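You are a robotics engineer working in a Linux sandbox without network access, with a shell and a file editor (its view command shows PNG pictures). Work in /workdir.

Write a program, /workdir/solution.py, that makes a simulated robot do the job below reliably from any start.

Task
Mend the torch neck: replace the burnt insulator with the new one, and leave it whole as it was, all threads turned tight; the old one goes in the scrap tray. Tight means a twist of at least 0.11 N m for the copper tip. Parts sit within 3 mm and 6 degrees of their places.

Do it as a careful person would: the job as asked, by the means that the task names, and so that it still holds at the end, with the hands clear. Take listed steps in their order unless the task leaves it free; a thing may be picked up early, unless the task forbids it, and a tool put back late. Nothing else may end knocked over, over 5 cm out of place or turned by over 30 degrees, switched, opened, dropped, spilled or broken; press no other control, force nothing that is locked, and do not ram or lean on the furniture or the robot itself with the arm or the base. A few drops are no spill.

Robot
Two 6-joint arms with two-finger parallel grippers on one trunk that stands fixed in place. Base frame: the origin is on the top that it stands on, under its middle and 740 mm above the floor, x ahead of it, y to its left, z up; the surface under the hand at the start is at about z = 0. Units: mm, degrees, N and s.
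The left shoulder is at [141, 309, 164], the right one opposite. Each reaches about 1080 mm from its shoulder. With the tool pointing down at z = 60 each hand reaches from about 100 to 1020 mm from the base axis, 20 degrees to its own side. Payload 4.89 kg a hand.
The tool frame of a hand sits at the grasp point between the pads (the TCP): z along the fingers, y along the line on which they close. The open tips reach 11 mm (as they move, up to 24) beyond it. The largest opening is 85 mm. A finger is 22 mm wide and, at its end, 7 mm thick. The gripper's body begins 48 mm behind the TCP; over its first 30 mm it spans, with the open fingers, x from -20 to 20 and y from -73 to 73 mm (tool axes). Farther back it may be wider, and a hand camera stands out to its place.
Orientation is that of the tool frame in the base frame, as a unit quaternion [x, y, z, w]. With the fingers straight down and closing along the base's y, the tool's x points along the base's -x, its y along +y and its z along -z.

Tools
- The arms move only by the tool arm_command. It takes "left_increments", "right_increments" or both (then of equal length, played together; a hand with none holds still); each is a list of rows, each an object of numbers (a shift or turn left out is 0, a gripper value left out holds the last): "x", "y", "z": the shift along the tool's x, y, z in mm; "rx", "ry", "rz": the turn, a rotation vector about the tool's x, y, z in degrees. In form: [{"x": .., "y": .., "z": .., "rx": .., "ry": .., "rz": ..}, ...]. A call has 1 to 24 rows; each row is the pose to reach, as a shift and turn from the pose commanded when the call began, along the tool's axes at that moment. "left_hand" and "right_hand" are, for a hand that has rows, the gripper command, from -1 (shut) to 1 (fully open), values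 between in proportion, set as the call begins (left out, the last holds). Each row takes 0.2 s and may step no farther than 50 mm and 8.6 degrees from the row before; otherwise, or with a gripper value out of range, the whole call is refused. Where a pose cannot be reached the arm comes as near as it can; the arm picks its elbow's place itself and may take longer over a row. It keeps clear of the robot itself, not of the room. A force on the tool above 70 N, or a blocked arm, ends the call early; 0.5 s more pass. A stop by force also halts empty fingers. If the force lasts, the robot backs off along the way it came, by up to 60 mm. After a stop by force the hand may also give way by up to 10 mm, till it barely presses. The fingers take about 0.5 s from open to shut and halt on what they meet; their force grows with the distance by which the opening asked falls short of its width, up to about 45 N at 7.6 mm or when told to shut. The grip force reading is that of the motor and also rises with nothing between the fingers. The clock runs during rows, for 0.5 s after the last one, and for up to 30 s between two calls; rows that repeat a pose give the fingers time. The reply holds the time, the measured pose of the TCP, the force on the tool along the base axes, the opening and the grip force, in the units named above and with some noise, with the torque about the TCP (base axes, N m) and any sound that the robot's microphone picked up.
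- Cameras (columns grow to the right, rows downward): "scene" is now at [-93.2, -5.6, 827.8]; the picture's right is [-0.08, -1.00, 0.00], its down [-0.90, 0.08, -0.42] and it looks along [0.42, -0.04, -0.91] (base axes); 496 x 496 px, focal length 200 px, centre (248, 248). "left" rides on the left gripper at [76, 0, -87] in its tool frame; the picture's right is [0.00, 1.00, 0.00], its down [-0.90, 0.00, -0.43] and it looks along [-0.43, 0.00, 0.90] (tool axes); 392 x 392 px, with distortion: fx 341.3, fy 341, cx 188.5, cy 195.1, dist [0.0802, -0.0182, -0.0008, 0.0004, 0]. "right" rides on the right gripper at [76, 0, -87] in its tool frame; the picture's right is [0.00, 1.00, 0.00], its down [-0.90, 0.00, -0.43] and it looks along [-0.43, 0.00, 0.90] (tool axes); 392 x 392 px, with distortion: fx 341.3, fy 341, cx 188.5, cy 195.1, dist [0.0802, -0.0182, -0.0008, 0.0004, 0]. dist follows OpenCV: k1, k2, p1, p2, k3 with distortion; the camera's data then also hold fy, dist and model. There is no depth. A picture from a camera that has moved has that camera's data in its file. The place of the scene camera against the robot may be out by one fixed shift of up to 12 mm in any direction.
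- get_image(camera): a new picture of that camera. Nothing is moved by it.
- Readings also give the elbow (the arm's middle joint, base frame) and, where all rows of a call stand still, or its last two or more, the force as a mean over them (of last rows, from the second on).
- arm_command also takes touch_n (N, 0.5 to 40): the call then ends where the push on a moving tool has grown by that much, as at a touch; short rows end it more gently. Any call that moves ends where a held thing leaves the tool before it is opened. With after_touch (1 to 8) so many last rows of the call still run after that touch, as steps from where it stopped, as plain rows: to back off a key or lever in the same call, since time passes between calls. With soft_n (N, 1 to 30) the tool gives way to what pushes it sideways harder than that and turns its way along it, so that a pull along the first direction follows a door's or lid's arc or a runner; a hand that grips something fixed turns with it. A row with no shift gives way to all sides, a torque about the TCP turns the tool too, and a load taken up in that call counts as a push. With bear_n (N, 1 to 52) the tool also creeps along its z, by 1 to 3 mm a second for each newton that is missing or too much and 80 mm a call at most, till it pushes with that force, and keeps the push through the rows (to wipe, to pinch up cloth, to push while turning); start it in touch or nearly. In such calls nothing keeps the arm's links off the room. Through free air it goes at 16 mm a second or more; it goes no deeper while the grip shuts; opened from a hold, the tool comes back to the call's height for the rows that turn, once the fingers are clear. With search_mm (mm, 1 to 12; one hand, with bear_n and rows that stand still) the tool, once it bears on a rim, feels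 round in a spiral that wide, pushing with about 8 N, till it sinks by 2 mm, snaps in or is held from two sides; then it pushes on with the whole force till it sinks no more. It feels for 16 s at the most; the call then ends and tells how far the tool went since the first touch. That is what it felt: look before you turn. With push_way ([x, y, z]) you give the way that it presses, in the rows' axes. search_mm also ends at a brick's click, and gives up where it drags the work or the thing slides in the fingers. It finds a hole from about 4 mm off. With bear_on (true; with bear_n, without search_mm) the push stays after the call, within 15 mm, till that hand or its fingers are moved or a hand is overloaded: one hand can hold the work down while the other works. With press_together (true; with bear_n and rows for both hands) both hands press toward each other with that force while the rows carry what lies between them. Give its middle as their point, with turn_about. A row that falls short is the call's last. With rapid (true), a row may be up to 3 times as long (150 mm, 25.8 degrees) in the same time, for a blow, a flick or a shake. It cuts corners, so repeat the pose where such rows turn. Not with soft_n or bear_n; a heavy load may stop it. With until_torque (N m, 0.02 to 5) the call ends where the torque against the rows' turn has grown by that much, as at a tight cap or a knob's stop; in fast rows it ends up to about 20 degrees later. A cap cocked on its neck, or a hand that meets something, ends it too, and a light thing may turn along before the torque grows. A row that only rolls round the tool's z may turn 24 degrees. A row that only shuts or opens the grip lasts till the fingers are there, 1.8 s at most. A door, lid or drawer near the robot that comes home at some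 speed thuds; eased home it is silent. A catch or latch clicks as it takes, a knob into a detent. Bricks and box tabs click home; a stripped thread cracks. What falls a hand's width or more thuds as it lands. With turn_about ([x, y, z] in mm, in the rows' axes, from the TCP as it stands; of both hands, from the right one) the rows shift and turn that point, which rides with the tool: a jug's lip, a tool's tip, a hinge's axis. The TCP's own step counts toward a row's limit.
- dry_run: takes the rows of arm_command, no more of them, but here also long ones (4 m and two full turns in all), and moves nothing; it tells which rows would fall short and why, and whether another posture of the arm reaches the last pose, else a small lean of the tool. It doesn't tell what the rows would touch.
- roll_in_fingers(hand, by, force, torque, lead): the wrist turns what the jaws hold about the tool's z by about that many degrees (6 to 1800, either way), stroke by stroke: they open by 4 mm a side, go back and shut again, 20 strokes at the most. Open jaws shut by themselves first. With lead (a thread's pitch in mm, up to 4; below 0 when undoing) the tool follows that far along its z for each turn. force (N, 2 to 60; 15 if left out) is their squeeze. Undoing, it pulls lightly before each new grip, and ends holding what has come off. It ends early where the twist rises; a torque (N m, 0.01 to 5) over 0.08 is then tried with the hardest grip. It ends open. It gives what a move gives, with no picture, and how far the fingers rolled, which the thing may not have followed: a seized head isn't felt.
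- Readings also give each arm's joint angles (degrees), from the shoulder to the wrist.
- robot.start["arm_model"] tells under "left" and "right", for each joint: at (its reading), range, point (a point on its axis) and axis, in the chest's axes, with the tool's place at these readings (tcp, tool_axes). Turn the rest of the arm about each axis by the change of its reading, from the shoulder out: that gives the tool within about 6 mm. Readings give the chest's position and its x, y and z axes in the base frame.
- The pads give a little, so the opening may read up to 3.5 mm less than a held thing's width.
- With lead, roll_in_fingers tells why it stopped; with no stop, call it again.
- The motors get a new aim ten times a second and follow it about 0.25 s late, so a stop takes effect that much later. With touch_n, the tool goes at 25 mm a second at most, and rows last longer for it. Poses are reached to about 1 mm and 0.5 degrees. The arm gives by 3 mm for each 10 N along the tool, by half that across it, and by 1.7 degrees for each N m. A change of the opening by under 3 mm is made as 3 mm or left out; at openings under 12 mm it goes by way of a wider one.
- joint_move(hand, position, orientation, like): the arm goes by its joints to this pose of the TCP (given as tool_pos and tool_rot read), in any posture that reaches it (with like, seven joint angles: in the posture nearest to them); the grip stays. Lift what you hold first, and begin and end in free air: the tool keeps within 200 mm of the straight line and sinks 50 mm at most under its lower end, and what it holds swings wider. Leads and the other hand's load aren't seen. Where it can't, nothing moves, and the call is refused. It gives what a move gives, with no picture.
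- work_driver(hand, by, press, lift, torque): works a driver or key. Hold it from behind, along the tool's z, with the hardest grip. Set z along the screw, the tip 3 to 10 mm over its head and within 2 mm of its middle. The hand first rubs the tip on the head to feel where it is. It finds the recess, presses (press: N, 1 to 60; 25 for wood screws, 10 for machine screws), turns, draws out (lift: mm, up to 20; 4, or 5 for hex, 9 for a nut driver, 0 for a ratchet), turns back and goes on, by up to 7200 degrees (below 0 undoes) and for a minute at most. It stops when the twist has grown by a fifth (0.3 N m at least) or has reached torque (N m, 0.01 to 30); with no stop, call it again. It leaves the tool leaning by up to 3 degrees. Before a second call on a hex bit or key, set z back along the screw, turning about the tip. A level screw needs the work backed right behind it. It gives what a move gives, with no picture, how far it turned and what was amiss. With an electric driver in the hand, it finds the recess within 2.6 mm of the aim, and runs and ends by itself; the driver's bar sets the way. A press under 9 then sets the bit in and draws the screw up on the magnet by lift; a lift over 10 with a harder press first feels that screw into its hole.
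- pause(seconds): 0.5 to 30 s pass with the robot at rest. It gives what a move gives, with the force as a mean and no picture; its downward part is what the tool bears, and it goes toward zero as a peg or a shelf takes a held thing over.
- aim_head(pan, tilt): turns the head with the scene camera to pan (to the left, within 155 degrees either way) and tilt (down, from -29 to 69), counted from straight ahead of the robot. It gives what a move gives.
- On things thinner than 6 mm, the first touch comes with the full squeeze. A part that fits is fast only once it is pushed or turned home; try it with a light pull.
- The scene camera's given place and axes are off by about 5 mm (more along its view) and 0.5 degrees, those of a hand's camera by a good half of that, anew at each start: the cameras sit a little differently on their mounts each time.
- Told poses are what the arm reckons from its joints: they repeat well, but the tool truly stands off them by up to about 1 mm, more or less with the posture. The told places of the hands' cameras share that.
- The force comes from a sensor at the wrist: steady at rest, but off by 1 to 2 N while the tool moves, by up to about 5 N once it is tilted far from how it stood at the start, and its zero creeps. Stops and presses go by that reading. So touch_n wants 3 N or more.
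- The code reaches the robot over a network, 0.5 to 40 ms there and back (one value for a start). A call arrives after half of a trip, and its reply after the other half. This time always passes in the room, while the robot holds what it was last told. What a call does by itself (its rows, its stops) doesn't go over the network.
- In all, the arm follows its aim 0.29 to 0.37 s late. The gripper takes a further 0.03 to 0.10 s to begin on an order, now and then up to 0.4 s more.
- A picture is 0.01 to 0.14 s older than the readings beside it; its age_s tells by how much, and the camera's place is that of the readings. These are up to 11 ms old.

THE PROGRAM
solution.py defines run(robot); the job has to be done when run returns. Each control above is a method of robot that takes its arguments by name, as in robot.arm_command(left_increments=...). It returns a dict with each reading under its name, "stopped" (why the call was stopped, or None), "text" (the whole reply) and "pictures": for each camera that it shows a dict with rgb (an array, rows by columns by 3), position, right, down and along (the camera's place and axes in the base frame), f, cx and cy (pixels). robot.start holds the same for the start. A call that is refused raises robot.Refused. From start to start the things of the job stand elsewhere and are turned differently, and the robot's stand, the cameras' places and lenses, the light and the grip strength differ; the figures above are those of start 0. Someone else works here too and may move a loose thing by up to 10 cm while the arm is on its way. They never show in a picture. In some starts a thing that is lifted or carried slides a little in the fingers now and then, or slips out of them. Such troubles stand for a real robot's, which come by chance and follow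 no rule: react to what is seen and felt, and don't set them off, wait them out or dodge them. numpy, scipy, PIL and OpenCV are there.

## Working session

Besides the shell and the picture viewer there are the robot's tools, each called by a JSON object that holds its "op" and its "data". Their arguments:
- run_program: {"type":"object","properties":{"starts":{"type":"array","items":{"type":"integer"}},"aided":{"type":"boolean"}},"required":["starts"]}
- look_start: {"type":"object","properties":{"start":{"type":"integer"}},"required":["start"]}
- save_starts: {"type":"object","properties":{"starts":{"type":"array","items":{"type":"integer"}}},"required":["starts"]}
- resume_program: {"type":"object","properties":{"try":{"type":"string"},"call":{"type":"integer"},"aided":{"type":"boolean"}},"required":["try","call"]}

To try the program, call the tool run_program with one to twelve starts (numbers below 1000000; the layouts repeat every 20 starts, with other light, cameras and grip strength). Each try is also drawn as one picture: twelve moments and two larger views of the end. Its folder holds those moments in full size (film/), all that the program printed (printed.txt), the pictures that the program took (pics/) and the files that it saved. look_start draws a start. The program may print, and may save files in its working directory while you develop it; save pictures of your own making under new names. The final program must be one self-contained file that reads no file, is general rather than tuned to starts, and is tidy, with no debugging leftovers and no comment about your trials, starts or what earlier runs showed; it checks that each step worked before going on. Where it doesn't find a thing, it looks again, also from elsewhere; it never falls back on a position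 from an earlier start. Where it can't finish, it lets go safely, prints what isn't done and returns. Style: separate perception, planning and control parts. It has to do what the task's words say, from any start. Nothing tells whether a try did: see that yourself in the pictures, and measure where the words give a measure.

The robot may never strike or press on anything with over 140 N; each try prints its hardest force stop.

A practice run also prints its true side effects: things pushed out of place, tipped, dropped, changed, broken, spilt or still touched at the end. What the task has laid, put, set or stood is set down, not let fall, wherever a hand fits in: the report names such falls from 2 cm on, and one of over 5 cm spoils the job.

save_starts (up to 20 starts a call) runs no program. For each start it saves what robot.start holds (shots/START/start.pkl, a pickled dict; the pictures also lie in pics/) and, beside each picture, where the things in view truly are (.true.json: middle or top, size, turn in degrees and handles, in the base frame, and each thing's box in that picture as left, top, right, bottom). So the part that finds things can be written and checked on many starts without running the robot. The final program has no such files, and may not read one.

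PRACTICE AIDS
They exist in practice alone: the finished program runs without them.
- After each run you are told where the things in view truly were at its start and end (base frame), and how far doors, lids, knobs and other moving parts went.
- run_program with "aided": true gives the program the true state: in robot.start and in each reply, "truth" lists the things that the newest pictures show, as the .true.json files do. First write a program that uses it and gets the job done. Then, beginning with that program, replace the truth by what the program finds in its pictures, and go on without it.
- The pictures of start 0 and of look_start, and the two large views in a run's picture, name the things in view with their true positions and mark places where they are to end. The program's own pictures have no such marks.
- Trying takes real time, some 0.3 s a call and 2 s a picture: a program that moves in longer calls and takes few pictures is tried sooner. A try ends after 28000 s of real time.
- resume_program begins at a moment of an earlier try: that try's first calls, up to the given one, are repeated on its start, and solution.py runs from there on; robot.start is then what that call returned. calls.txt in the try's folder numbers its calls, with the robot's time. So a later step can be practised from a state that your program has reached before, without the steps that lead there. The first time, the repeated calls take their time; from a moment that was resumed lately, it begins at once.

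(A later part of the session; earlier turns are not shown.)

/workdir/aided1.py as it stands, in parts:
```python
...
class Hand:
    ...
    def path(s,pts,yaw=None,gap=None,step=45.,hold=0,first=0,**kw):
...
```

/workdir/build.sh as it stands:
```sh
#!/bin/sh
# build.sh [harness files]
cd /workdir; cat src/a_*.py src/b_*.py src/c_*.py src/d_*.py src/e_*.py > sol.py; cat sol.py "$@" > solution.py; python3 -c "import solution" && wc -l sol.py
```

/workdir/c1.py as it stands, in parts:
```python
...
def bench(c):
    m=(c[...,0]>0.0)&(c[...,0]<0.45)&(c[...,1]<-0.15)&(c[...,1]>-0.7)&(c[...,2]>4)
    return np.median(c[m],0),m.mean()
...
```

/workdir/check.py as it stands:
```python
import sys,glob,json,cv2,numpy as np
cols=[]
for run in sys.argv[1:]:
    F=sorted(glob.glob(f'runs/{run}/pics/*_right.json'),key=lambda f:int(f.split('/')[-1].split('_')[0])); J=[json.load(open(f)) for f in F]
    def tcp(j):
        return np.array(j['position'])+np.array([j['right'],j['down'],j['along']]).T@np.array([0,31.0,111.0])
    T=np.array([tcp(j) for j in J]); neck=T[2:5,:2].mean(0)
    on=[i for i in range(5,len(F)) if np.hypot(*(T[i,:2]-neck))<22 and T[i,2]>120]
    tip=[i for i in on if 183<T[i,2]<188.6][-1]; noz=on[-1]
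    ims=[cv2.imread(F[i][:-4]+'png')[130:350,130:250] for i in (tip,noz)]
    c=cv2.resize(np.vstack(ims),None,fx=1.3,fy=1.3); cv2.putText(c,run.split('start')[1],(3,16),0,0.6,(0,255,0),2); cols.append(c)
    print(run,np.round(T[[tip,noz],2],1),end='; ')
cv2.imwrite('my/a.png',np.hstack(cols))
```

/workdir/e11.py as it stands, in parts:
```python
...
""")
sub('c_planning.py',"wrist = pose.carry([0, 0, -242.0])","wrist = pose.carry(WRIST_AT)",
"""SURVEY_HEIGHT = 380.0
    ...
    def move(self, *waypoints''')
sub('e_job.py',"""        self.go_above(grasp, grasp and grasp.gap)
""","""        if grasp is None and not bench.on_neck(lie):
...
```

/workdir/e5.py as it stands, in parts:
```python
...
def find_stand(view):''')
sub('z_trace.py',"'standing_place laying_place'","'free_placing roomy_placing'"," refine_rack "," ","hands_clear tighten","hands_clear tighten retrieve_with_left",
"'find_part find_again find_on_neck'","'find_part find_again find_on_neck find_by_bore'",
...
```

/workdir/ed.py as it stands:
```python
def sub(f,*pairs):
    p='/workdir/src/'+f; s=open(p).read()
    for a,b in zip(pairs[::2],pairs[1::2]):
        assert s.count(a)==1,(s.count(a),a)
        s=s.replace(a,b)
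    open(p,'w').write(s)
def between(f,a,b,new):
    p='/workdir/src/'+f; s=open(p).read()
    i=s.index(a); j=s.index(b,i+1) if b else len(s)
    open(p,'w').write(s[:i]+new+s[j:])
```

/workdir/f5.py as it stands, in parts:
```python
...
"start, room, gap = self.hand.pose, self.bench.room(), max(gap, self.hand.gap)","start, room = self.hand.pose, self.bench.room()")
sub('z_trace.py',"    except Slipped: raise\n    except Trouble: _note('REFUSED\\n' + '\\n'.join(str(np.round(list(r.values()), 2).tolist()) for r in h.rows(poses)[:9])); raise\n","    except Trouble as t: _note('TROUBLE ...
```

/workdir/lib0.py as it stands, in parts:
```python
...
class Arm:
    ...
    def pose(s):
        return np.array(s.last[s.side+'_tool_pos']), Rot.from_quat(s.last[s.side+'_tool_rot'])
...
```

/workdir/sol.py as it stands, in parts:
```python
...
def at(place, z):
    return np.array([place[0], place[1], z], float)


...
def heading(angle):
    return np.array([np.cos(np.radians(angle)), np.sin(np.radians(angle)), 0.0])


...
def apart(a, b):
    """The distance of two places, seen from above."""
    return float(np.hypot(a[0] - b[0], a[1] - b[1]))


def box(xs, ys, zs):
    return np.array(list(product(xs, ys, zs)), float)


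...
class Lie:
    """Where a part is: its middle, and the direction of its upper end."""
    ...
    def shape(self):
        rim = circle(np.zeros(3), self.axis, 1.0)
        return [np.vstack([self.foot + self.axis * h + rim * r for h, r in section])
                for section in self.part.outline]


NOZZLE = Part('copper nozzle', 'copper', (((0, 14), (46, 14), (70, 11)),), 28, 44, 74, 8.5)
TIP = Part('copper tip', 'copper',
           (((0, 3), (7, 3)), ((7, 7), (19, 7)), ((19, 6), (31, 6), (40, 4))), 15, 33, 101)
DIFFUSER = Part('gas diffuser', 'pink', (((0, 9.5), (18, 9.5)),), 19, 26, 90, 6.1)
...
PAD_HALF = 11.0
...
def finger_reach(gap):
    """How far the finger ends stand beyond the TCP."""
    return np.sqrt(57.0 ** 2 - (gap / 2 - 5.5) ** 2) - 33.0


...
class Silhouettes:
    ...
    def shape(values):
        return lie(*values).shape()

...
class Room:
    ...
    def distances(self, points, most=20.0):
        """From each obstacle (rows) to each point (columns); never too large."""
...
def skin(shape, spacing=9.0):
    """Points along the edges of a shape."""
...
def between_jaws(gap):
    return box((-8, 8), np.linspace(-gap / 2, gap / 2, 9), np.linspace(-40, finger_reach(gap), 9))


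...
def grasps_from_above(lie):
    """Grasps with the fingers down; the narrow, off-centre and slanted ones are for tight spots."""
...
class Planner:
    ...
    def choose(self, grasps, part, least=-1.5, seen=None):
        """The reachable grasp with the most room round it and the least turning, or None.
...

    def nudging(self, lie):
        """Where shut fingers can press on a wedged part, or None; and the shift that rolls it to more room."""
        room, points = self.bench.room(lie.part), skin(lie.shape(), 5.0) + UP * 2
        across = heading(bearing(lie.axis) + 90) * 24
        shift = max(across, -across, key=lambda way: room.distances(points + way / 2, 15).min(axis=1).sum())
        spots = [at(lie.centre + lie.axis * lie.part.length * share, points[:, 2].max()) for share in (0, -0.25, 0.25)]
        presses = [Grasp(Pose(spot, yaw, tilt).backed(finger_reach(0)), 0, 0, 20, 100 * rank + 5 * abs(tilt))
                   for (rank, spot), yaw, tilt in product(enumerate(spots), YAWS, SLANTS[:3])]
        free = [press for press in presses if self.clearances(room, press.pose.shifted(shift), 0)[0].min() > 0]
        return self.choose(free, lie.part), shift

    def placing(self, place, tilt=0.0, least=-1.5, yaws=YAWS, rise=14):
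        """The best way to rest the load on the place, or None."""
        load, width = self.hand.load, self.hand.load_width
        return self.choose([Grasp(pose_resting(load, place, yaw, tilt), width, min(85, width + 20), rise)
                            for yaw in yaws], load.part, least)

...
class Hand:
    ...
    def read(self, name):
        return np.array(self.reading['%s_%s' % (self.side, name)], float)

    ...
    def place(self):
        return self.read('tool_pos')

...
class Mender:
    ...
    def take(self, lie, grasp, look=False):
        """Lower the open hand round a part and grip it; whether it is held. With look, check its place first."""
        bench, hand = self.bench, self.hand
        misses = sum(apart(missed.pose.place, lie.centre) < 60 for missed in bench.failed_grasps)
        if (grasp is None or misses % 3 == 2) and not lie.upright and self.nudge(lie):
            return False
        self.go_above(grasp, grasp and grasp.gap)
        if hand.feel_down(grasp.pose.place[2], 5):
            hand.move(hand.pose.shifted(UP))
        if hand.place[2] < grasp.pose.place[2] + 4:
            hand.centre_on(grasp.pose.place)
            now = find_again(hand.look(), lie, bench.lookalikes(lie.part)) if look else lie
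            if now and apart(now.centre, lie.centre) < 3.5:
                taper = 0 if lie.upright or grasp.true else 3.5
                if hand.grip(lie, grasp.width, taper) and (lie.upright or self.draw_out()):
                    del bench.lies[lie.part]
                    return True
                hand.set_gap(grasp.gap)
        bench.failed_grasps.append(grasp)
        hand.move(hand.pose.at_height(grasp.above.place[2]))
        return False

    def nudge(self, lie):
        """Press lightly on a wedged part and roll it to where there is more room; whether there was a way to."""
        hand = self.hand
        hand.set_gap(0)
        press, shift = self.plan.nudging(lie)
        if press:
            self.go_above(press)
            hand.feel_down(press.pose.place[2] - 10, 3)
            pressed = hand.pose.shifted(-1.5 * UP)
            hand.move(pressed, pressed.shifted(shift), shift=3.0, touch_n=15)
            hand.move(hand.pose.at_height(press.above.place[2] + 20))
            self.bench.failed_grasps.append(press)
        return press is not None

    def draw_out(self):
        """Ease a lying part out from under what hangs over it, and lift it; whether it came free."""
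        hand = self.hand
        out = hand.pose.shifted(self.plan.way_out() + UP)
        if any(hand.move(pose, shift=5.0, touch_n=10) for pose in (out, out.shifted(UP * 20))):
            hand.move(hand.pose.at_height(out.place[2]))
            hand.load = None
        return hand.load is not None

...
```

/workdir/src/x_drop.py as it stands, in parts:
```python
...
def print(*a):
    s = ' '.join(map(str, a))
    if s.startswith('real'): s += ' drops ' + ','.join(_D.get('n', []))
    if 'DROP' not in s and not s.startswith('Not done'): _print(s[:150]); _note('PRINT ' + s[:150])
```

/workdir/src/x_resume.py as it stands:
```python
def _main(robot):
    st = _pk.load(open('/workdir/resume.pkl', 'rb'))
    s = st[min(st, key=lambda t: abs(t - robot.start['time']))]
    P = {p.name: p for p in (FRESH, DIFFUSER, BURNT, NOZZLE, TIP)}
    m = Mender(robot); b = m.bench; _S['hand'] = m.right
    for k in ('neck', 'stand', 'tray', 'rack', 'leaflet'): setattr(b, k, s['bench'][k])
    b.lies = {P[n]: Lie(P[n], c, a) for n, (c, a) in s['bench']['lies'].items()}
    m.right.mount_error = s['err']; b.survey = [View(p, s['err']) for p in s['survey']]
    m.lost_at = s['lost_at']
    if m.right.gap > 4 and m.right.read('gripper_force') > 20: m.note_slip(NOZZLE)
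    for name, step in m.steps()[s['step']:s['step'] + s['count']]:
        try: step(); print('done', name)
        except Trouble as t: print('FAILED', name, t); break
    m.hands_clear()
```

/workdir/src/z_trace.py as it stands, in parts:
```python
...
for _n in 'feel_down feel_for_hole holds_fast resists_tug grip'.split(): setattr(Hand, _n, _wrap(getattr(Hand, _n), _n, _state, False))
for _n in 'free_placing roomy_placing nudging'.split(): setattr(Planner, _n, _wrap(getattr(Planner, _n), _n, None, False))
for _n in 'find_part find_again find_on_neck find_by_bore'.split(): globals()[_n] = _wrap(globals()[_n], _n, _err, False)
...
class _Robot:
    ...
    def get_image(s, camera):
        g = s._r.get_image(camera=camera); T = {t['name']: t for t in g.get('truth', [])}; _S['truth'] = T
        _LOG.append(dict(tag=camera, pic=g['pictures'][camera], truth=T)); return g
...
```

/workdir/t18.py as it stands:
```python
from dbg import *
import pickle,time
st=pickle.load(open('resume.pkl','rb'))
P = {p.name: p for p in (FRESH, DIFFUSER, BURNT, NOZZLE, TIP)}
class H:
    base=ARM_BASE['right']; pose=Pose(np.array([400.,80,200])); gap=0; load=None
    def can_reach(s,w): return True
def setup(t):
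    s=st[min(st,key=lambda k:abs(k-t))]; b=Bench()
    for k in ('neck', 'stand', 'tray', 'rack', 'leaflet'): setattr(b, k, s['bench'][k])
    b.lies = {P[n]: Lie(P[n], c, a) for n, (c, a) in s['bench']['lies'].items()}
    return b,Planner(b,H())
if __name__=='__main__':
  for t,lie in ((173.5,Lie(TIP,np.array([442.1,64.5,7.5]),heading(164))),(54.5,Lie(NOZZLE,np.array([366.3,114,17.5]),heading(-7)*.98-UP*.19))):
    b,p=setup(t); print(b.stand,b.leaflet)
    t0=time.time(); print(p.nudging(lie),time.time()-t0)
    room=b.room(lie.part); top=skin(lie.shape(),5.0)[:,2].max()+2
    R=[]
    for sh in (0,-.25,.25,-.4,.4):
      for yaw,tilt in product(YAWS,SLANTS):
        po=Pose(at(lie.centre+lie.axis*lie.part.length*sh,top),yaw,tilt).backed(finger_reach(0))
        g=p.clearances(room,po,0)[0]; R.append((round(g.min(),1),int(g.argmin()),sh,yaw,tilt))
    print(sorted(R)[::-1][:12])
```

```bash
cd /workdir && cat > /tmp/p.py <<'E'
import sys; sys.path.insert(0,'/workdir')
from ed import *
between('c_planning.py','    def nudging','    def placing','')
between('e_job.py','    def nudge','    def draw_out','')
sub('e_job.py','''        misses = sum(apart(missed.pose.place, lie.centre) < 60 for missed in bench.failed_grasps)
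        if (grasp is None or misses % 3 == 2) and not lie.upright and self.nudge(lie):
            return False
''','')
sub('z_trace.py'," roomy_placing nudging'"," roomy_placing'")
E
python3 /tmp/p.py && ./build.sh src/z_trace.py src/x_resume.py && cat > t19.py <<'E'
from t18 import *
import sol, sys
from multiprocessing import Pool
def one(seed):
    rng=np.random.default_rng(seed); b,p=setup([54.5,173.5,472.9][seed%3]); part=[TIP,NOZZLE,DIFFUSER][seed//3%3]; b.lies.pop(part,None)
    room=b.room(part)
    while True:
        lie=Lie(part,at(b.neck+rng.uniform([-70,-110],[170,90]),part.width/2),heading(rng.uniform(0,360)))
        d=room.distances(skin(lie.shape(),4.)).min()
        if -1<d<3: break
    out=[]
    for half in (8,11):
        sol.between_jaws=lambda gap: box((-half, half), np.linspace(-gap / 2, gap / 2, 9), np.linspace(-40, finger_reach(gap), 9))
        g=p.choose(grasps_from_above(lie),part,seen=lie.centre); out.append(g and (round(g.pose.yaw),g.pose.tilt,g.width,g.true,tuple(g.pose.place.round())))
    return part.name,lie.centre-at(b.neck,0),out
if __name__=='__main__':
    R=Pool(8).map(one,range(180))
    print(sum(r[2][0] is None for r in R),sum(r[2][1] is None for r in R),sum(r[2][0]!=r[2][1] for r in R),len(R))
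    for r in R:
        if r[2][1] is None: print(r[0],r[1],r[2][0] and r[2][0][:4])
E
nproc; time python3 t19.py
```

```text
1736 sol.py
2
36 35 14 180
copper tip [157.68 -47.63   7.5 ] None
gas diffuser [52.39  3.01  9.5 ] None
copper nozzle [156.35 -14.8   14.  ] None
copper tip [62.17 11.65  7.5 ] None
gas diffuser [51.54  2.84  9.5 ] None
gas diffuser [60.01  9.37  9.5 ] None
copper tip [118.43 -44.13   7.5 ] None
gas diffuser [109.54 -29.85   9.5 ] None
gas diffuser [ 86.25 -13.18   9.5 ] None
copper tip [144.62 -72.24   7.5 ] None
gas diffuser [115.75 -22.22   9.5 ] None
gas diffuser [110.18 -35.26   9.5 ] None
gas diffuser [ 98.94 -32.4    9.5 ] None
gas diffuser [100.2  -23.25   9.5 ] None
gas diffuser [69.29 -4.63  9.5 ] None
copper tip [ 55.77 -27.86   7.5 ] None
gas diffuser [79.12 -7.65  9.5 ] None
copper tip [113.52 -51.     7.5 ] None
gas diffuser [59.38 -9.58  9.5 ] None
gas diffuser [88.72 -4.9   9.5 ] None
gas diffuser [ 91.83 -23.54   9.5 ] None
gas diffuser [ 51.61 -30.71   9.5 ] None
gas diffuser [109.16 -25.36   9.5 ] None
gas diffuser [ 85.65 -14.46   9.5 ] None
copper tip [ 90.89 -52.47   7.5 ] None
gas diffuser [167.47 -58.58   9.5 ] None
copper tip [120.59 -36.95   7.5 ] None
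copper nozzle [134.06   0.14  14.  ] None
gas diffuser [ 95.48 -15.52   9.5 ] None
gas diffuser [59.26 -1.59  9.5 ] None
copper tip [135.58 -33.57   7.5 ] None
copper tip [120.08 -35.91   7.5 ] None
gas diffuser [114.21 -63.22   9.5 ] None
gas diffuser [63.1   7.99  9.5 ] None
copper tip [138.79 -33.94   7.5 ] None
real	3m38.241s
user	7m11.045s
sys	0m0.367s
```

```bash
cd /workdir && python3 - <<'E'
from ed import *
sub('c_planning.py','box((-8, 8), np.linspace(-gap / 2, gap / 2, 9)','box((-PAD_HALF, PAD_HALF), np.linspace(-gap / 2, gap / 2, 9)')
E
./build.sh && awk 'length>120{print FILENAME": "FNR}' sol.py; python3 - <<'E'
import re,ast
s=open('/workdir/sol.py').read(); t=ast.parse(s)
names=set()
for n in ast.walk(t):
    if isinstance(n,(ast.FunctionDef,ast.ClassDef)): names.add(n.name)
    if isinstance(n,ast.Name) and isinstance(n.ctx,ast.Store): names.add(n.id)
    if isinstance(n,ast.Attribute) and isinstance(n.ctx,ast.Store): names.add(n.attr)
    if isinstance(n,ast.alias): names.add(n.asname or n.name)
    if isinstance(n,ast.arg): names.add(n.arg)
print([n for n in names if len(re.findall(r'\b'+n+r'\b',s))<2])
E
python3 -m pyflakes sol.py 2>&1 | head; cp sol.py sol_v6.py
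```

```text
1736 sol.py
[]
python3.13: No module named pyflakes
```

{"op": "run_program", "data": {"starts": [301000,302101,303202,304303,305404,306505,307606,308707,309808,310909]}}

```text
start 301000: the program ran to its end; ended at 441 s after 297 calls; force stops 0; side effects: none; picture: runs/067_start301000/film.png
truly, at the start (base frame, mm): copper nozzle middle [155.0, 145.0, 109.0], turned -90.0 degrees; neck scrap top [172.0, -90.0, 4.0], turned 168.0 degrees; leaflet middle [507.0, 315.0, 133.0], turned -92.0 degrees
truly, at the end (base frame, mm): copper nozzle middle [155.0, 145.0, 109.0], turned -120.0 degrees; burnt insulator middle [171.0, -90.0, 12.0], turned -75.0 degrees; neck scrap top [172.0, -90.0, 4.0], turned 168.0 degrees; ball valve lever middle [376.0, -299.0, 48.0], turned to 0.0 degrees (shut 90.0, open 0.0); scrap tray middle [172.0, -90.0, 14.0], turned 168.0 degrees; ball valve middle [370.0, -285.0, 22.0], turned -65.0 degrees
truly, parts that move: ball valve lever turns from 90 (shut) to 0 (open) degrees: 0 at the start, 0 to 0 on the way, 0 at the end
Trying again, since the gas diffuser slipped.
The neck is mended, its tip tight at 0.16 N m; the burnt insulator is in the tray.

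start 302101: the program ran to its end; ended at 591 s after 422 calls; force stops 0; side effects: none; picture: runs/067_start302101/film.png
truly, at the start (base frame, mm): copper nozzle middle [205.0, 45.0, 109.0], turned -90.0 degrees; neck scrap top [237.0, -216.0, 4.0], turned 91.0 degrees; leaflet middle [510.0, 147.0, 133.0], turned -99.0 degrees; ball valve lever middle [426.0, -399.0, 48.0], turned to 0.0 degrees (shut 90.0, open 0.0); ball valve middle [420.0, -385.0, 22.0], turned -65.0 degrees
truly, at the end (base frame, mm): copper tip middle [205.0, 45.0, 121.0], turned 149.0 degrees; copper nozzle middle [205.0, 45.0, 109.0], turned -165.0 degrees; burnt insulator middle [236.0, -217.0, 12.0], turned -90.0 degrees; neck scrap top [237.0, -216.0, 4.0], turned 91.0 degrees; scrap tray middle [237.0, -216.0, 14.0], turned 91.0 degrees; leaflet middle [510.0, 147.0, 133.0], turned -99.0 degrees; ball valve lever middle [426.0, -399.0, 48.0], turned to 0.0 degrees (shut 90.0, open 0.0); ball valve middle [420.0, -385.0, 22.0], turned -65.0 degrees
truly, parts that move: ball valve lever turns from 90 (shut) to 0 (open) degrees: 0 at the start, 0 to 0 on the way, 0 at the end
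Trying again, since the copper nozzle slipped.
Trying again, since the copper nozzle slipped.
Trying again, since the copper nozzle slipped.
Trying again, since the copper nozzle slipped.
The neck is mended, its tip tight at 0.20 N m; the burnt insulator is in the tray.

start 303202: the program ran to its end; ended at 409 s after 281 calls; force stops 0; side effects: none; picture: runs/067_start303202/film.png
truly, at the start (base frame, mm): copper nozzle middle [255.0, 95.0, 109.0], turned -90.0 degrees; neck scrap top [190.0, -78.0, 4.0], turned 9.0 degrees; leaflet middle [509.0, 390.0, 133.0], turned -99.0 degrees; ball valve lever middle [476.0, -349.0, 48.0], turned to 0.0 degrees (shut 90.0, open 0.0); ball valve middle [470.0, -335.0, 22.0], turned -65.0 degrees
truly, at the end (base frame, mm): copper tip middle [255.0, 95.0, 121.0], turned -119.0 degrees; copper nozzle middle [255.0, 95.0, 109.0], turned -150.0 degrees; burnt insulator middle [189.0, -81.0, 12.0], turned -89.0 degrees; neck scrap top [190.0, -78.0, 4.0], turned 9.0 degrees; scrap tray middle [190.0, -78.0, 14.0], turned 9.0 degrees; ball valve lever middle [476.0, -349.0, 48.0], turned to 0.0 degrees (shut 90.0, open 0.0); ball valve middle [470.0, -335.0, 22.0], turned -65.0 degrees
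truly, parts that move: ball valve lever turns from 90 (shut) to 0 (open) degrees: 0 at the start, 0 to 0 on the way, 0 at the end
The neck is mended, its tip tight at 0.16 N m; the burnt insulator is in the tray.

start 304303: the program ran to its end; ended at 417 s after 272 calls; force stops 0; side effects: none; picture: runs/067_start304303/film.png
truly, at the start (base frame, mm): new insulator middle [303.0, 193.0, 8.0], turned -5.0 degrees; copper nozzle middle [305.0, 95.0, 109.0], turned -90.0 degrees; neck scrap top [343.0, -68.0, 4.0], turned -74.0 degrees; leaflet middle [526.0, 382.0, 133.0], turned -71.0 degrees; scrap tray middle [343.0, -68.0, 14.0], turned -74.0 degrees; ball valve lever middle [526.0, -348.0, 48.0], turned to 0.0 degrees (shut 90.0, open 0.0)
truly, at the end (base frame, mm): copper tip middle [305.0, 95.0, 121.0], turned -138.0 degrees; copper nozzle middle [305.0, 95.0, 109.0], turned -90.0 degrees; burnt insulator middle [342.0, -70.0, 12.0], turned -103.0 degrees; neck scrap top [343.0, -68.0, 4.0], turned -74.0 degrees; scrap tray middle [343.0, -68.0, 14.0], turned -74.0 degrees; ball valve lever middle [526.0, -348.0, 48.0], turned to 0.0 degrees (shut 90.0, open 0.0); ball valve middle [520.0, -335.0, 22.0], turned -65.0 degrees
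truly, parts that move: ball valve lever turns from 90 (shut) to 0 (open) degrees: 0 at the start, 0 to 0 on the way, 0 at the end
The neck is mended, its tip tight at 0.15 N m; the burnt insulator is in the tray.

start 305404: the program ran to its end; ended at 400 s after 269 calls; force stops 0; side effects: none; picture: runs/067_start305404/film.png
truly, at the start (base frame, mm): copper nozzle middle [305.0, 45.0, 109.0], turned -90.0 degrees; neck scrap top [401.0, -109.0, 4.0], turned -100.0 degrees; leaflet middle [551.0, 282.0, 133.0], turned -72.0 degrees; ball valve lever middle [526.0, -399.0, 48.0], turned to 0.0 degrees (shut 90.0, open 0.0); ball valve middle [520.0, -385.0, 22.0], turned -65.0 degrees; scrap tray middle [401.0, -109.0, 14.0], turned -100.0 degrees
truly, at the end (base frame, mm): copper nozzle middle [305.0, 45.0, 109.0], turned -86.0 degrees; burnt insulator middle [399.0, -110.0, 12.0], turned -90.0 degrees; neck scrap top [401.0, -109.0, 4.0], turned -100.0 degrees; scrap tray middle [401.0, -109.0, 14.0], turned -100.0 degrees; ball valve lever middle [526.0, -399.0, 48.0], turned to 0.0 degrees (shut 90.0, open 0.0)
truly, parts that move: ball valve lever turns from 90 (shut) to 0 (open) degrees: 0 at the start, 0 to 0 on the way, 0 at the end
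The neck is mended, its tip tight at 0.19 N m; the burnt insulator is in the tray.

start 306505: the program ran to its end; ended at 441 s after 298 calls; force stops 0; side effects: none; picture: runs/067_start306505/film.png
truly, at the start (base frame, mm): copper nozzle middle [305.0, 145.0, 109.0], turned -90.0 degrees; neck scrap top [360.0, -103.0, 4.0], turned -103.0 degrees; leaflet middle [569.0, 406.0, 133.0], turned -106.0 degrees; ball valve lever middle [526.0, -299.0, 48.0], turned to 0.0 degrees (shut 90.0, open 0.0); scrap tray middle [360.0, -103.0, 14.0], turned -103.0 degrees; ball valve middle [520.0, -285.0, 22.0], turned -65.0 degrees
truly, at the end (base frame, mm): copper tip middle [305.0, 145.0, 121.0], turned -29.0 degrees; copper nozzle middle [305.0, 145.0, 109.0], turned -90.0 degrees; burnt insulator middle [359.0, -103.0, 12.0], turned -90.0 degrees; neck scrap top [360.0, -103.0, 4.0], turned -103.0 degrees; scrap tray middle [360.0, -103.0, 14.0], turned -103.0 degrees; ball valve lever middle [526.0, -299.0, 48.0], turned to 0.0 degrees (shut 90.0, open 0.0); ball valve middle [520.0, -285.0, 22.0], turned -65.0 degrees
truly, parts that move: ball valve lever turns from 90 (shut) to 0 (open) degrees: 0 at the start, 0 to 0 on the way, 0 at the end
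Trying again, since the new insulator slipped.
The neck is mended, its tip tight at 0.18 N m; the burnt insulator is in the tray.

start 307606: the program ran to its end; ended at 418 s after 277 calls; force stops 0; side effects: none; picture: runs/067_start307606/film.png
truly, at the start (base frame, mm): new insulator middle [207.0, -16.0, 8.0], turned -5.0 degrees; copper nozzle middle [305.0, 95.0, 109.0], turned -90.0 degrees; neck scrap top [381.0, -56.0, 4.0], turned 37.0 degrees; leaflet middle [528.0, 324.0, 133.0], turned -82.0 degrees; scrap tray middle [381.0, -56.0, 14.0], turned 37.0 degrees; ball valve lever middle [526.0, -349.0, 48.0], turned to 0.0 degrees (shut 90.0, open 0.0)
truly, at the end (base frame, mm): copper nozzle middle [305.0, 95.0, 109.0], turned -150.0 degrees; burnt insulator middle [382.0, -58.0, 12.0], turned -45.0 degrees; neck scrap top [381.0, -56.0, 4.0], turned 37.0 degrees; scrap tray middle [381.0, -56.0, 14.0], turned 37.0 degrees; ball valve lever middle [526.0, -349.0, 48.0], turned to 0.0 degrees (shut 90.0, open 0.0); ball valve middle [520.0, -335.0, 22.0], turned -65.0 degrees
truly, parts that move: ball valve lever turns from 90 (shut) to 0 (open) degrees: 0 at the start, 0 to 0 on the way, 0 at the end
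The neck is mended, its tip tight at 0.14 N m; the burnt insulator is in the tray.

start 308707: the program ran to its end; ended at 383 s after 265 calls; force stops 0; side effects: none; picture: runs/067_start308707/film.png
truly, at the start (base frame, mm): copper nozzle middle [255.0, 95.0, 109.0], turned -90.0 degrees; neck scrap top [435.0, -106.0, 4.0], turned -60.0 degrees; leaflet middle [505.0, 338.0, 133.0], turned -71.0 degrees; scrap tray middle [435.0, -106.0, 14.0], turned -60.0 degrees; ball valve lever middle [476.0, -348.0, 48.0], turned to 0.0 degrees (shut 90.0, open 0.0)
truly, at the end (base frame, mm): copper nozzle middle [255.0, 95.0, 109.0], turned -90.0 degrees; burnt insulator middle [437.0, -109.0, 12.0], turned -90.0 degrees; neck scrap top [435.0, -106.0, 4.0], turned -60.0 degrees; scrap tray middle [435.0, -106.0, 14.0], turned -60.0 degrees; ball valve lever middle [476.0, -348.0, 48.0], turned to 0.0 degrees (shut 90.0, open 0.0); ball valve middle [470.0, -335.0, 22.0], turned -65.0 degrees
truly, parts that move: ball valve lever turns from 90 (shut) to 0 (open) degrees: 0 at the start, 0 to 0 on the way, 0 at the end
The neck is mended, its tip tight at 0.15 N m; the burnt insulator is in the tray.

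start 309808: the program ran to its end; ended at 449 s after 311 calls; force stops 0; side effects: none; picture: runs/067_start309808/film.png
truly, at the start (base frame, mm): copper nozzle middle [305.0, 95.0, 109.0], turned -90.0 degrees; neck scrap top [417.0, -130.0, 4.0], turned -100.0 degrees; leaflet middle [605.0, 318.0, 133.0], turned -74.0 degrees; scrap tray middle [417.0, -130.0, 14.0], turned -100.0 degrees; ball valve middle [520.0, -335.0, 22.0], turned -65.0 degrees
truly, at the end (base frame, mm): copper nozzle middle [305.0, 95.0, 109.0], turned -105.0 degrees; burnt insulator middle [414.0, -132.0, 12.0], turned -47.0 degrees; neck scrap top [417.0, -130.0, 4.0], turned -100.0 degrees; scrap tray middle [417.0, -130.0, 14.0], turned -100.0 degrees; ball valve middle [520.0, -335.0, 22.0], turned -65.0 degrees
Trying again, since the copper tip slipped.
Trying again, since the copper nozzle slipped.
The neck is mended, its tip tight at 0.16 N m; the burnt insulator is in the tray.

start 310909: the program ran to its end; ended at 451 s after 312 calls; force stops 0; side effects: none; picture: runs/067_start310909/film.png
truly, at the start (base frame, mm): copper nozzle middle [255.0, 95.0, 109.0], turned -90.0 degrees; neck scrap top [266.0, -88.0, 4.0], turned -124.0 degrees; ball valve lever middle [476.0, -349.0, 48.0], turned to 0.0 degrees (shut 90.0, open 0.0); leaflet middle [583.0, 230.0, 133.0], turned -84.0 degrees; ball valve middle [470.0, -335.0, 22.0], turned -65.0 degrees; scrap tray middle [266.0, -88.0, 14.0], turned -124.0 degrees
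truly, at the end (base frame, mm): copper tip middle [255.0, 95.0, 121.0], turned -60.0 degrees; copper nozzle middle [255.0, 95.0, 109.0], turned -74.0 degrees; burnt insulator middle [267.0, -90.0, 12.0], turned -91.0 degrees; neck scrap top [266.0, -88.0, 4.0], turned -124.0 degrees; scrap tray middle [266.0, -88.0, 14.0], turned -124.0 degrees; ball valve lever middle [476.0, -349.0, 48.0], turned to 0.0 degrees (shut 90.0, open 0.0); ball valve middle [470.0, -335.0, 22.0], turned -65.0 degrees
truly, parts that move: ball valve lever turns from 90 (shut) to 0 (open) degrees: 0 at the start, 0 to 0 on the way, 0 at the end
Trying again, since the copper nozzle slipped.
Trying again, since the copper nozzle slipped.
The neck is mended, its tip tight at 0.16 N m; the burnt insulator is in the tray.
```

```bash
cd /workdir && python3 check.py $(cd runs; ls -d 067_*)
```

```text
067_start301000 [186.9 190.6]; 067_start302101 [187.2 189.8]; 067_start303202 [187.5 190.3]; 067_start304303 [187.2 190.2]; 067_start305404 [187.8 191.4]; 067_start306505 [187.  190.4]; 067_start307606 [187.1 189.9]; 067_start308707 [187.4 190.2]; 067_start309808 [186.3 189.2]; 067_start310909 [187.1 190.7]; 
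```

View /workdir/my/a.png

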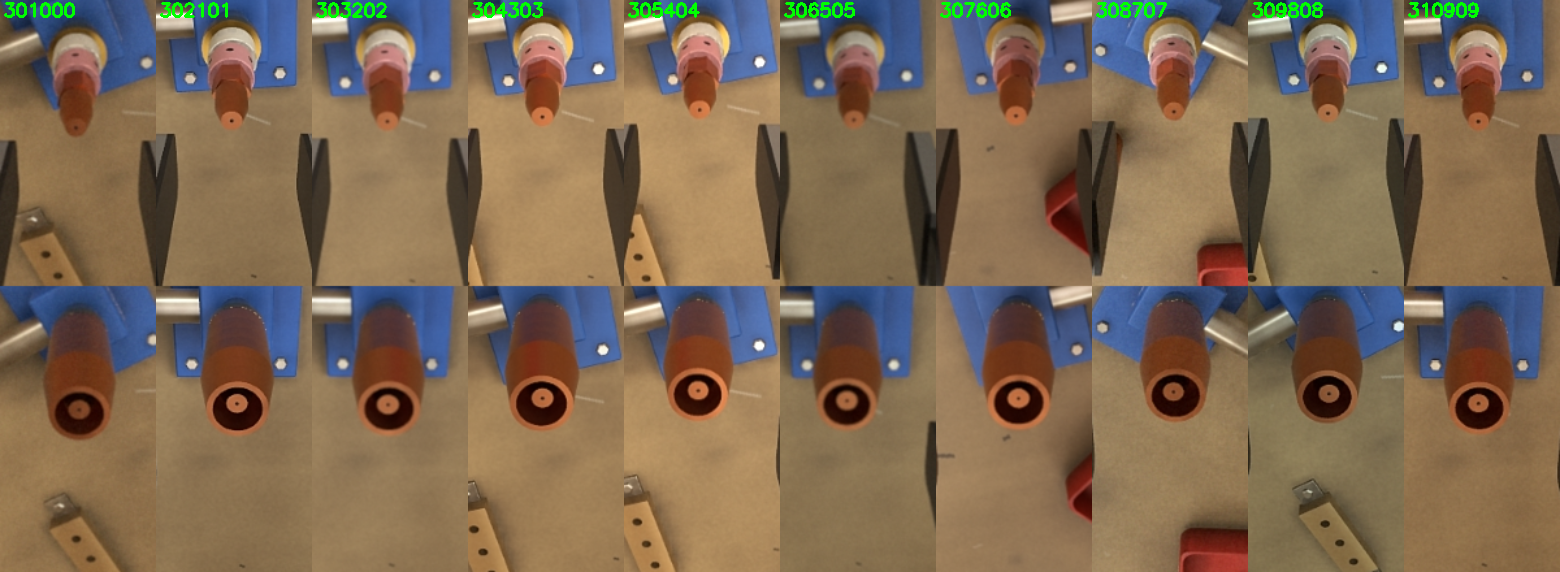

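View /workdir/runs/067_start302101/film.png

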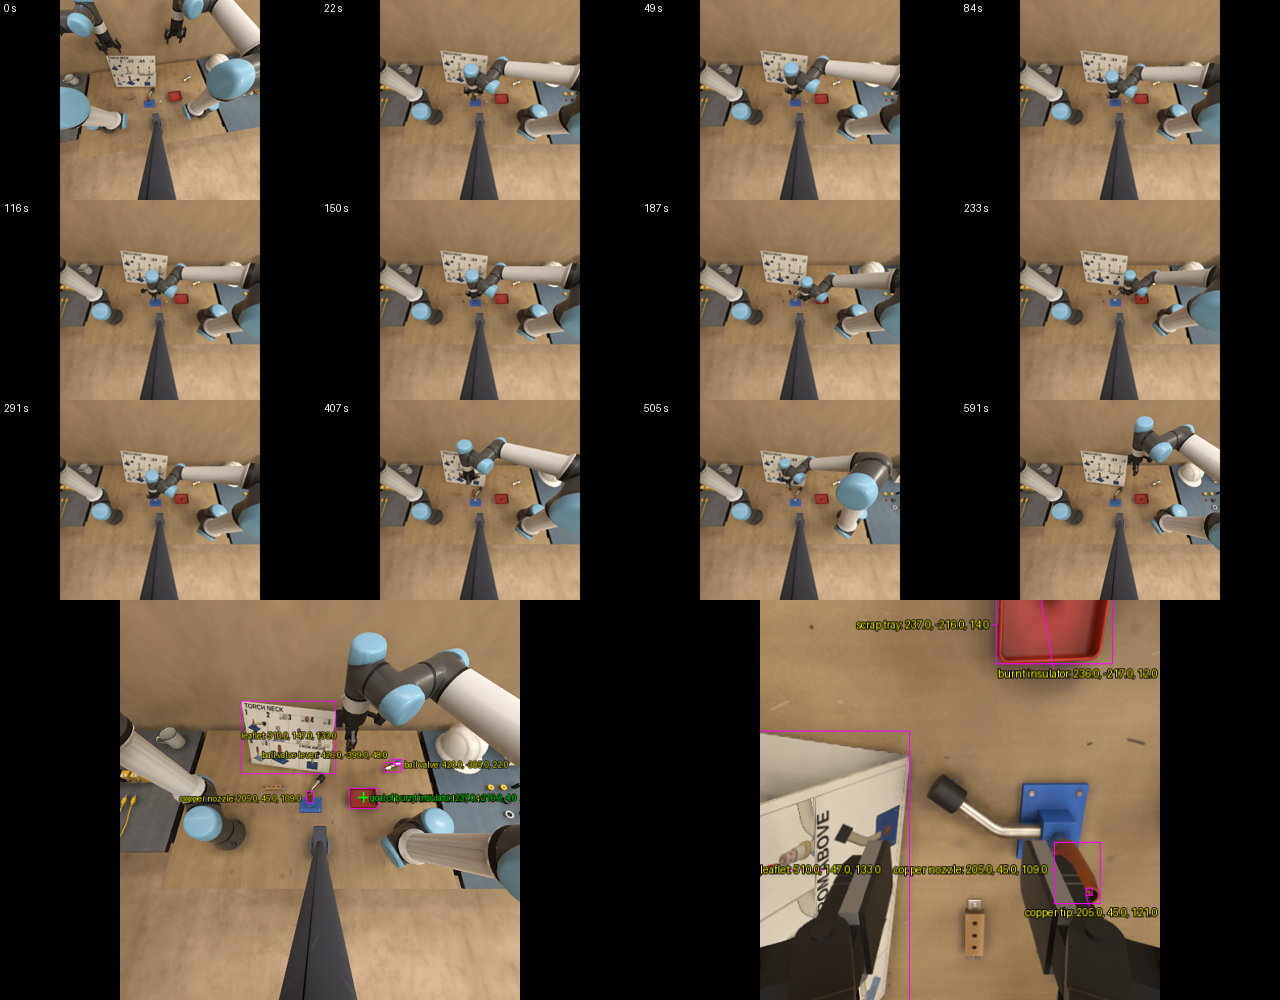

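```bash
cd /workdir && head -3 runs/067_start302101/calls.txt; grep -n -i "left the\|slip\|thud" runs/067_start302101/calls.txt | head; awk '$2>375 && $2<560' runs/067_start302101/calls.txt | grep -v dry_run | cut -c1-150 | head -130; ls runs/067_start302101
```

```text
1 5.3 s arm_command
2 6.4 s arm_command
3 7.5 s aim_head
248 377.8 s arm_command
250 380.9 s arm_command
251 382.4 s arm_command
252 382.4 s get_image
255 386.5 s arm_command
256 386.5 s get_image
259 390.2 s arm_command
260 390.3 s get_image
263 394.6 s arm_command
264 397.3 s arm_command
265 399.2 s arm_command
266 400.2 s arm_command
267 402.3 s arm_command
268 403.5 s arm_command
270 407.3 s arm_command
271 408.8 s arm_command
272 408.8 s get_image
275 412.6 s arm_command
276 412.7 s get_image
279 416.1 s arm_command
280 416.1 s get_image
283 420.4 s arm_command
284 423.1 s arm_command
285 424.1 s arm_command
286 425.2 s arm_command
287 427.0 s arm_command
288 427.9 s arm_command
289 429.4 s arm_command
296 431.5 s arm_command
297 433.3 s arm_command
298 434.4 s arm_command
299 436.1 s arm_command
300 437.4 s arm_command
301 438.5 s arm_command
302 439.6 s arm_command
303 441.2 s arm_command
304 442.3 s arm_command
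305 443.8 s arm_command
308 446.8 s arm_command
309 446.8 s get_image
312 450.2 s arm_command
313 450.2 s get_image
316 454.1 s arm_command
317 456.6 s arm_command
318 458.4 s arm_command
319 459.4 s arm_command
320 460.9 s arm_command
323 462.2 s arm_command
324 463.3 s arm_command
325 465.2 s arm_command
326 466.3 s arm_command
327 469.4 s arm_command
328 470.5 s arm_command
329 471.7 s arm_command
330 473.2 s arm_command
331 474.3 s arm_command
332 475.4 s arm_command
333 476.9 s arm_command
334 478.0 s arm_command
335 479.5 s arm_command
338 484.4 s arm_command
339 484.4 s get_image
342 488.3 s arm_command
343 491.8 s arm_command
344 492.9 s arm_command
345 494.0 s arm_command
346 494.0 s get_image
347 495.4 s arm_command
350 497.3 s arm_command
351 500.1 s arm_command
354 501.3 s arm_command
355 502.2 s arm_command
356 503.4 s arm_command
357 505.0 s arm_command
358 506.1 s arm_command
359 507.4 s arm_command
361 511.2 s arm_command
364 516.7 s arm_command
365 517.6 s arm_command
366 517.6 s get_image
369 521.4 s arm_command
370 524.9 s arm_command
371 524.9 s get_image
372 526.0 s arm_command
375 527.8 s arm_command
376 530.7 s arm_command
379 531.8 s arm_command
380 532.7 s arm_command
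381 534.0 s arm_command
382 535.5 s arm_command
383 536.6 s arm_command
384 537.9 s arm_command
386 541.7 s arm_command
389 547.5 s arm_command
390 548.4 s arm_command
391 548.4 s get_image
394 552.7 s arm_command
395 556.2 s arm_command
396 557.3 s arm_command
397 558.4 s arm_command
398 558.4 s get_image
399 559.8 s arm_command
calls.txt
film
film.png
pics
printed.txt
solution.py
```

```bash
cd /workdir && cat m2.py; python3 - <<'E'
import glob,cv2,numpy as np
F=sorted(glob.glob('runs/067_start302101/pics/*_right.png'),key=lambda f:int(f.split('/')[-1].split('_')[0]))
F=[f for f in F if int(f.split('/')[-1].split('_')[0])>235]
ims=[]
for f in F[:24]:
    im=cv2.resize(cv2.imread(f),(260,260)); cv2.putText(im,f.split('/')[-1][:3],(3,16),0,0.6,(0,255,0),2); ims.append(im)
while len(ims)%6: ims.append(ims[0]*0)
cv2.imwrite('my/a.png',np.vstack([np.hstack(ims[i:i+6]) for i in range(0,len(ims),6)])); print(len(F))
E
```

```text
import sys,json,numpy as np,cv2
from PIL import Image
run=sys.argv[1]; P=np.array(list(map(float,sys.argv[2].split(',')))); ims=[]
import glob
for n in sys.argv[3].split(','):
    f=glob.glob('runs/%s/pics/%03d_*.png'%(run,int(n)))[0]
    im=np.array(Image.open(f).convert('RGB')); j=json.load(open(f[:-3]+'json'))
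    s=np.array([j['right'],j['down'],j['along']])@(P-np.array(j['position']))
    u=(int(s[0]/s[2]*j['f']+j['cx']),int(s[1]/s[2]*j['f']+j['cy']))
    cv2.circle(im,u,int(35*j['f']/abs(s[2])),(0,255,0),1)
    cv2.putText(im,n,(5,15),0,0.5,(255,255,0),1); ims.append(im)
while len(ims)%4: ims.append(ims[0]*0)
Image.fromarray(np.vstack([np.hstack(ims[i:i+4]) for i in range(0,len(ims),4)])).save('my/a.png')
19
```

View /workdir/my/a.png

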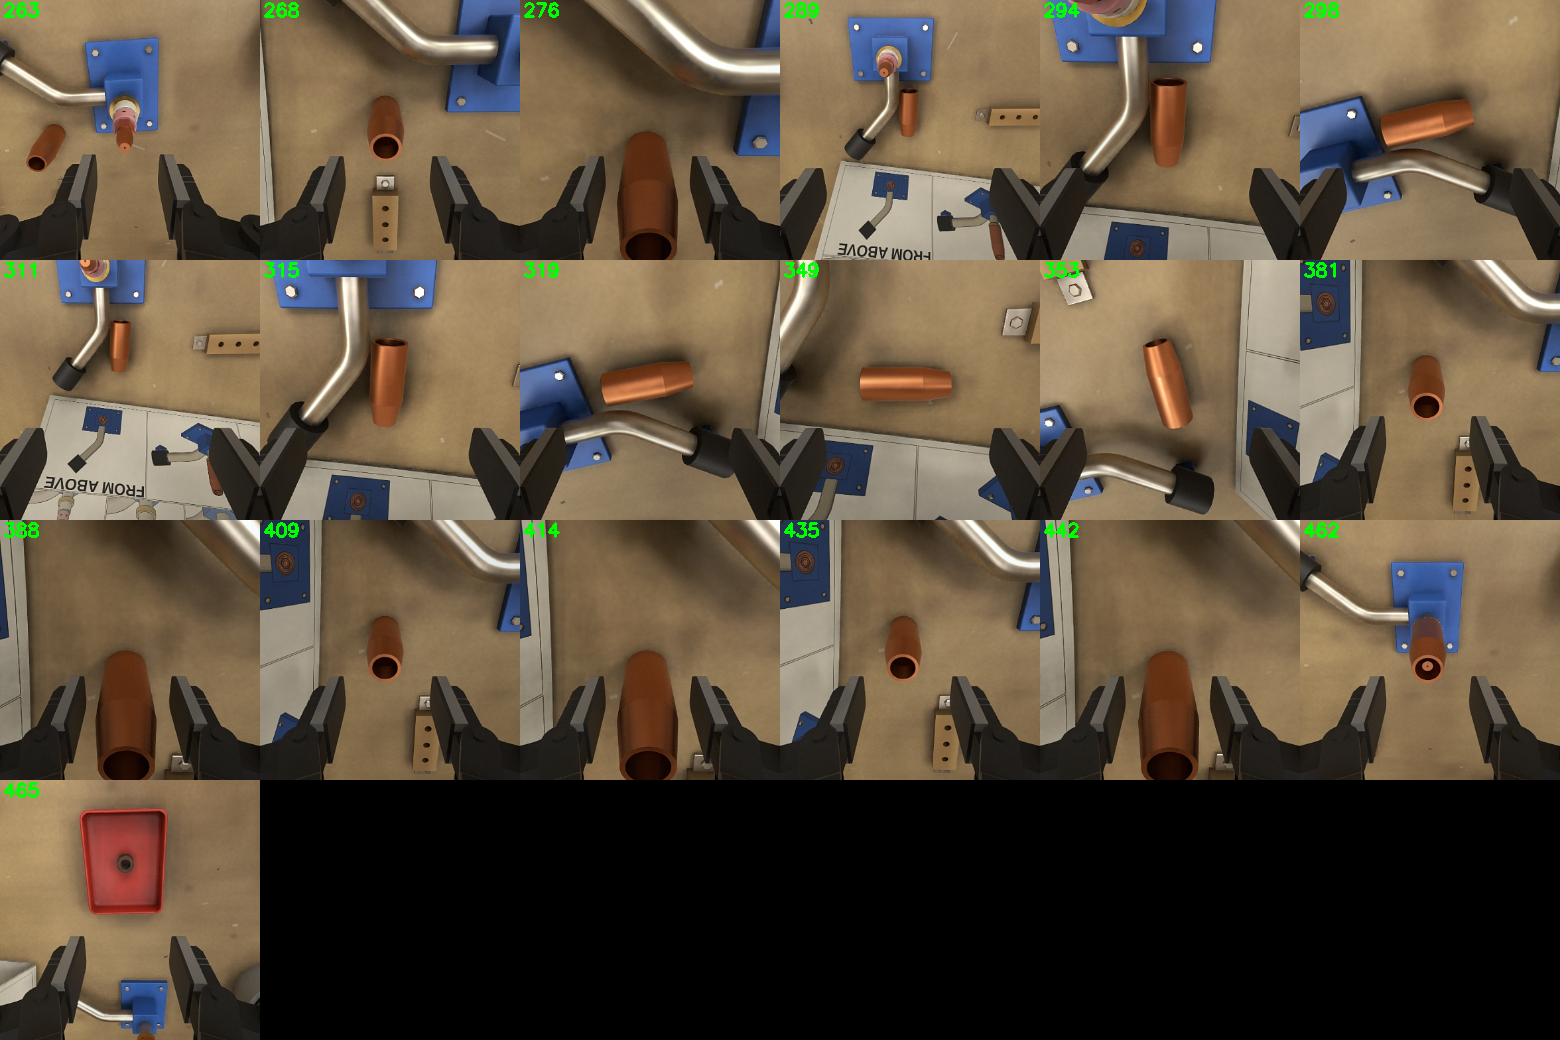

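```bash
cd /workdir && cat src/x_replay.py; cat > solution.py <<'E'
def run(robot):
    s = robot.start
    print(s['stopped'], s['right_tool_pos'], s['right_finger_gap'], s['right_gripper_force'], s['right_force'])
    print([l for l in s['text'].split('\n') if not l.startswith(('left', 'right', 'chest', 'head', 'truth'))])
    g = robot.get_image(camera='right')
    print([(t['name'], t['centre'], t['tilt']) for t in g['truth'] if 'nozzle' in t['name']])
    r = robot.pause(seconds=1)
    print(r['right_tool_pos'], r['right_finger_gap'], r['right_gripper_force'])
E
```

```text
def _main(robot):
    s = list(_pk.load(open('/workdir/resume.pkl', 'rb')).values())[0]
    P = {p.name: p for p in (FRESH, DIFFUSER, BURNT, NOZZLE, TIP)}
    m = Mender(robot); b = m.bench; h = _S['hand'] = m.right
    for k in ('neck', 'stand', 'tray', 'rack', 'leaflet'): setattr(b, k, s['bench'][k])
    b.lies = {P[n]: Lie(P[n], c, a) for n, (c, a) in s['bench']['lies'].items()}
    h.grip(Lie(NOZZLE, np.array([299.7, 40.1, 35.]), UP), 28)
    way = m.plan.placing(at(b.neck, 141), least=-10); route = m.plan.route(way.above, h.gap)
    print([_fmt(p) for p in route]); poses = h.steps(route, 26, 8, 22); h.load = None
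    for k in range(0, len(poses), 2):
        st = h.play(poses[k:k + 2]); robot.get_image(camera='right'); t = _S['truth'].get('copper nozzle')
        print(h.place, h.gap, h.read('force'), t and (np.array(t['centre']) - h.place, t['tilt']), st and st[:60])
```

{"op": "resume_program", "data": {"try": "067_start302101", "call": 350, "aided": true}}

```text
start 302101: the program ran to its end; ended at 499 s after 2 calls; force stops 0; side effects: neck nozzle is still touched; picture: runs/068_start302101/film.png
truly, at the start (base frame, mm): copper nozzle middle [205.0, 45.0, 109.0], turned -90.0 degrees; neck scrap top [237.0, -216.0, 4.0], turned 91.0 degrees; leaflet middle [510.0, 147.0, 133.0], turned -99.0 degrees; ball valve lever middle [426.0, -399.0, 48.0], turned to 0.0 degrees (shut 90.0, open 0.0); ball valve middle [420.0, -385.0, 22.0], turned -65.0 degrees
truly, at the end (base frame, mm): copper nozzle middle [346.0, 99.0, 36.0], turned -165.0 degrees; neck scrap top [237.0, -216.0, 4.0], turned 91.0 degrees; leaflet middle [510.0, 147.0, 133.0], turned -99.0 degrees; scrap tray middle [237.0, -216.0, 14.0], turned 91.0 degrees
truly, parts that move: ball valve lever turns from 90 (shut) to 0 (open) degrees: 0 at the start, 0 to 0 on the way, 0 at the end
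None [344.9, 97.9, 91.6] 20.8 59.8 [-0.2, -0.3, -0.7]
['time: 497.3']
[('copper nozzle', [346.0, 99.0, 36.0], 2)]
[344.7, 98.3, 91.8] 20.8 59.5
```

{"op": "resume_program", "data": {"try": "067_start302101", "call": 347, "aided": true}}

```text
start 302101: the program ran to its end; ended at 497 s after 2 calls; force stops 0; side effects: neck nozzle is still touched; picture: runs/069_start302101/film.png
truly, at the start (base frame, mm): copper nozzle middle [205.0, 45.0, 109.0], turned -90.0 degrees; neck scrap top [237.0, -216.0, 4.0], turned 91.0 degrees; leaflet middle [510.0, 147.0, 133.0], turned -99.0 degrees; ball valve lever middle [426.0, -399.0, 48.0], turned to 0.0 degrees (shut 90.0, open 0.0); ball valve middle [420.0, -385.0, 22.0], turned -65.0 degrees
truly, at the end (base frame, mm): copper nozzle middle [345.0, 99.0, 35.0], turned -165.0 degrees; neck scrap top [237.0, -216.0, 4.0], turned 91.0 degrees; leaflet middle [510.0, 147.0, 133.0], turned -99.0 degrees; scrap tray middle [237.0, -216.0, 14.0], turned 91.0 degrees
truly, parts that move: ball valve lever turns from 90 (shut) to 0 (open) degrees: 0 at the start, 0 to 0 on the way, 0 at the end
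None [344.8, 98.8, 44.3] 27.2 59.5 [-1.4, -0.5, 0.5]
['time: 495.4']
[('copper nozzle', [345.0, 99.0, 35.0], 0)]
[344.9, 98.8, 44.3] 27.2 59.5
```

```bash
cd /workdir && ./build.sh && cmp solution.py sol_v6.py && cmp solution.py runs/067_start302101/solution.py && echo same
```

```text
1736 sol.py
same
```

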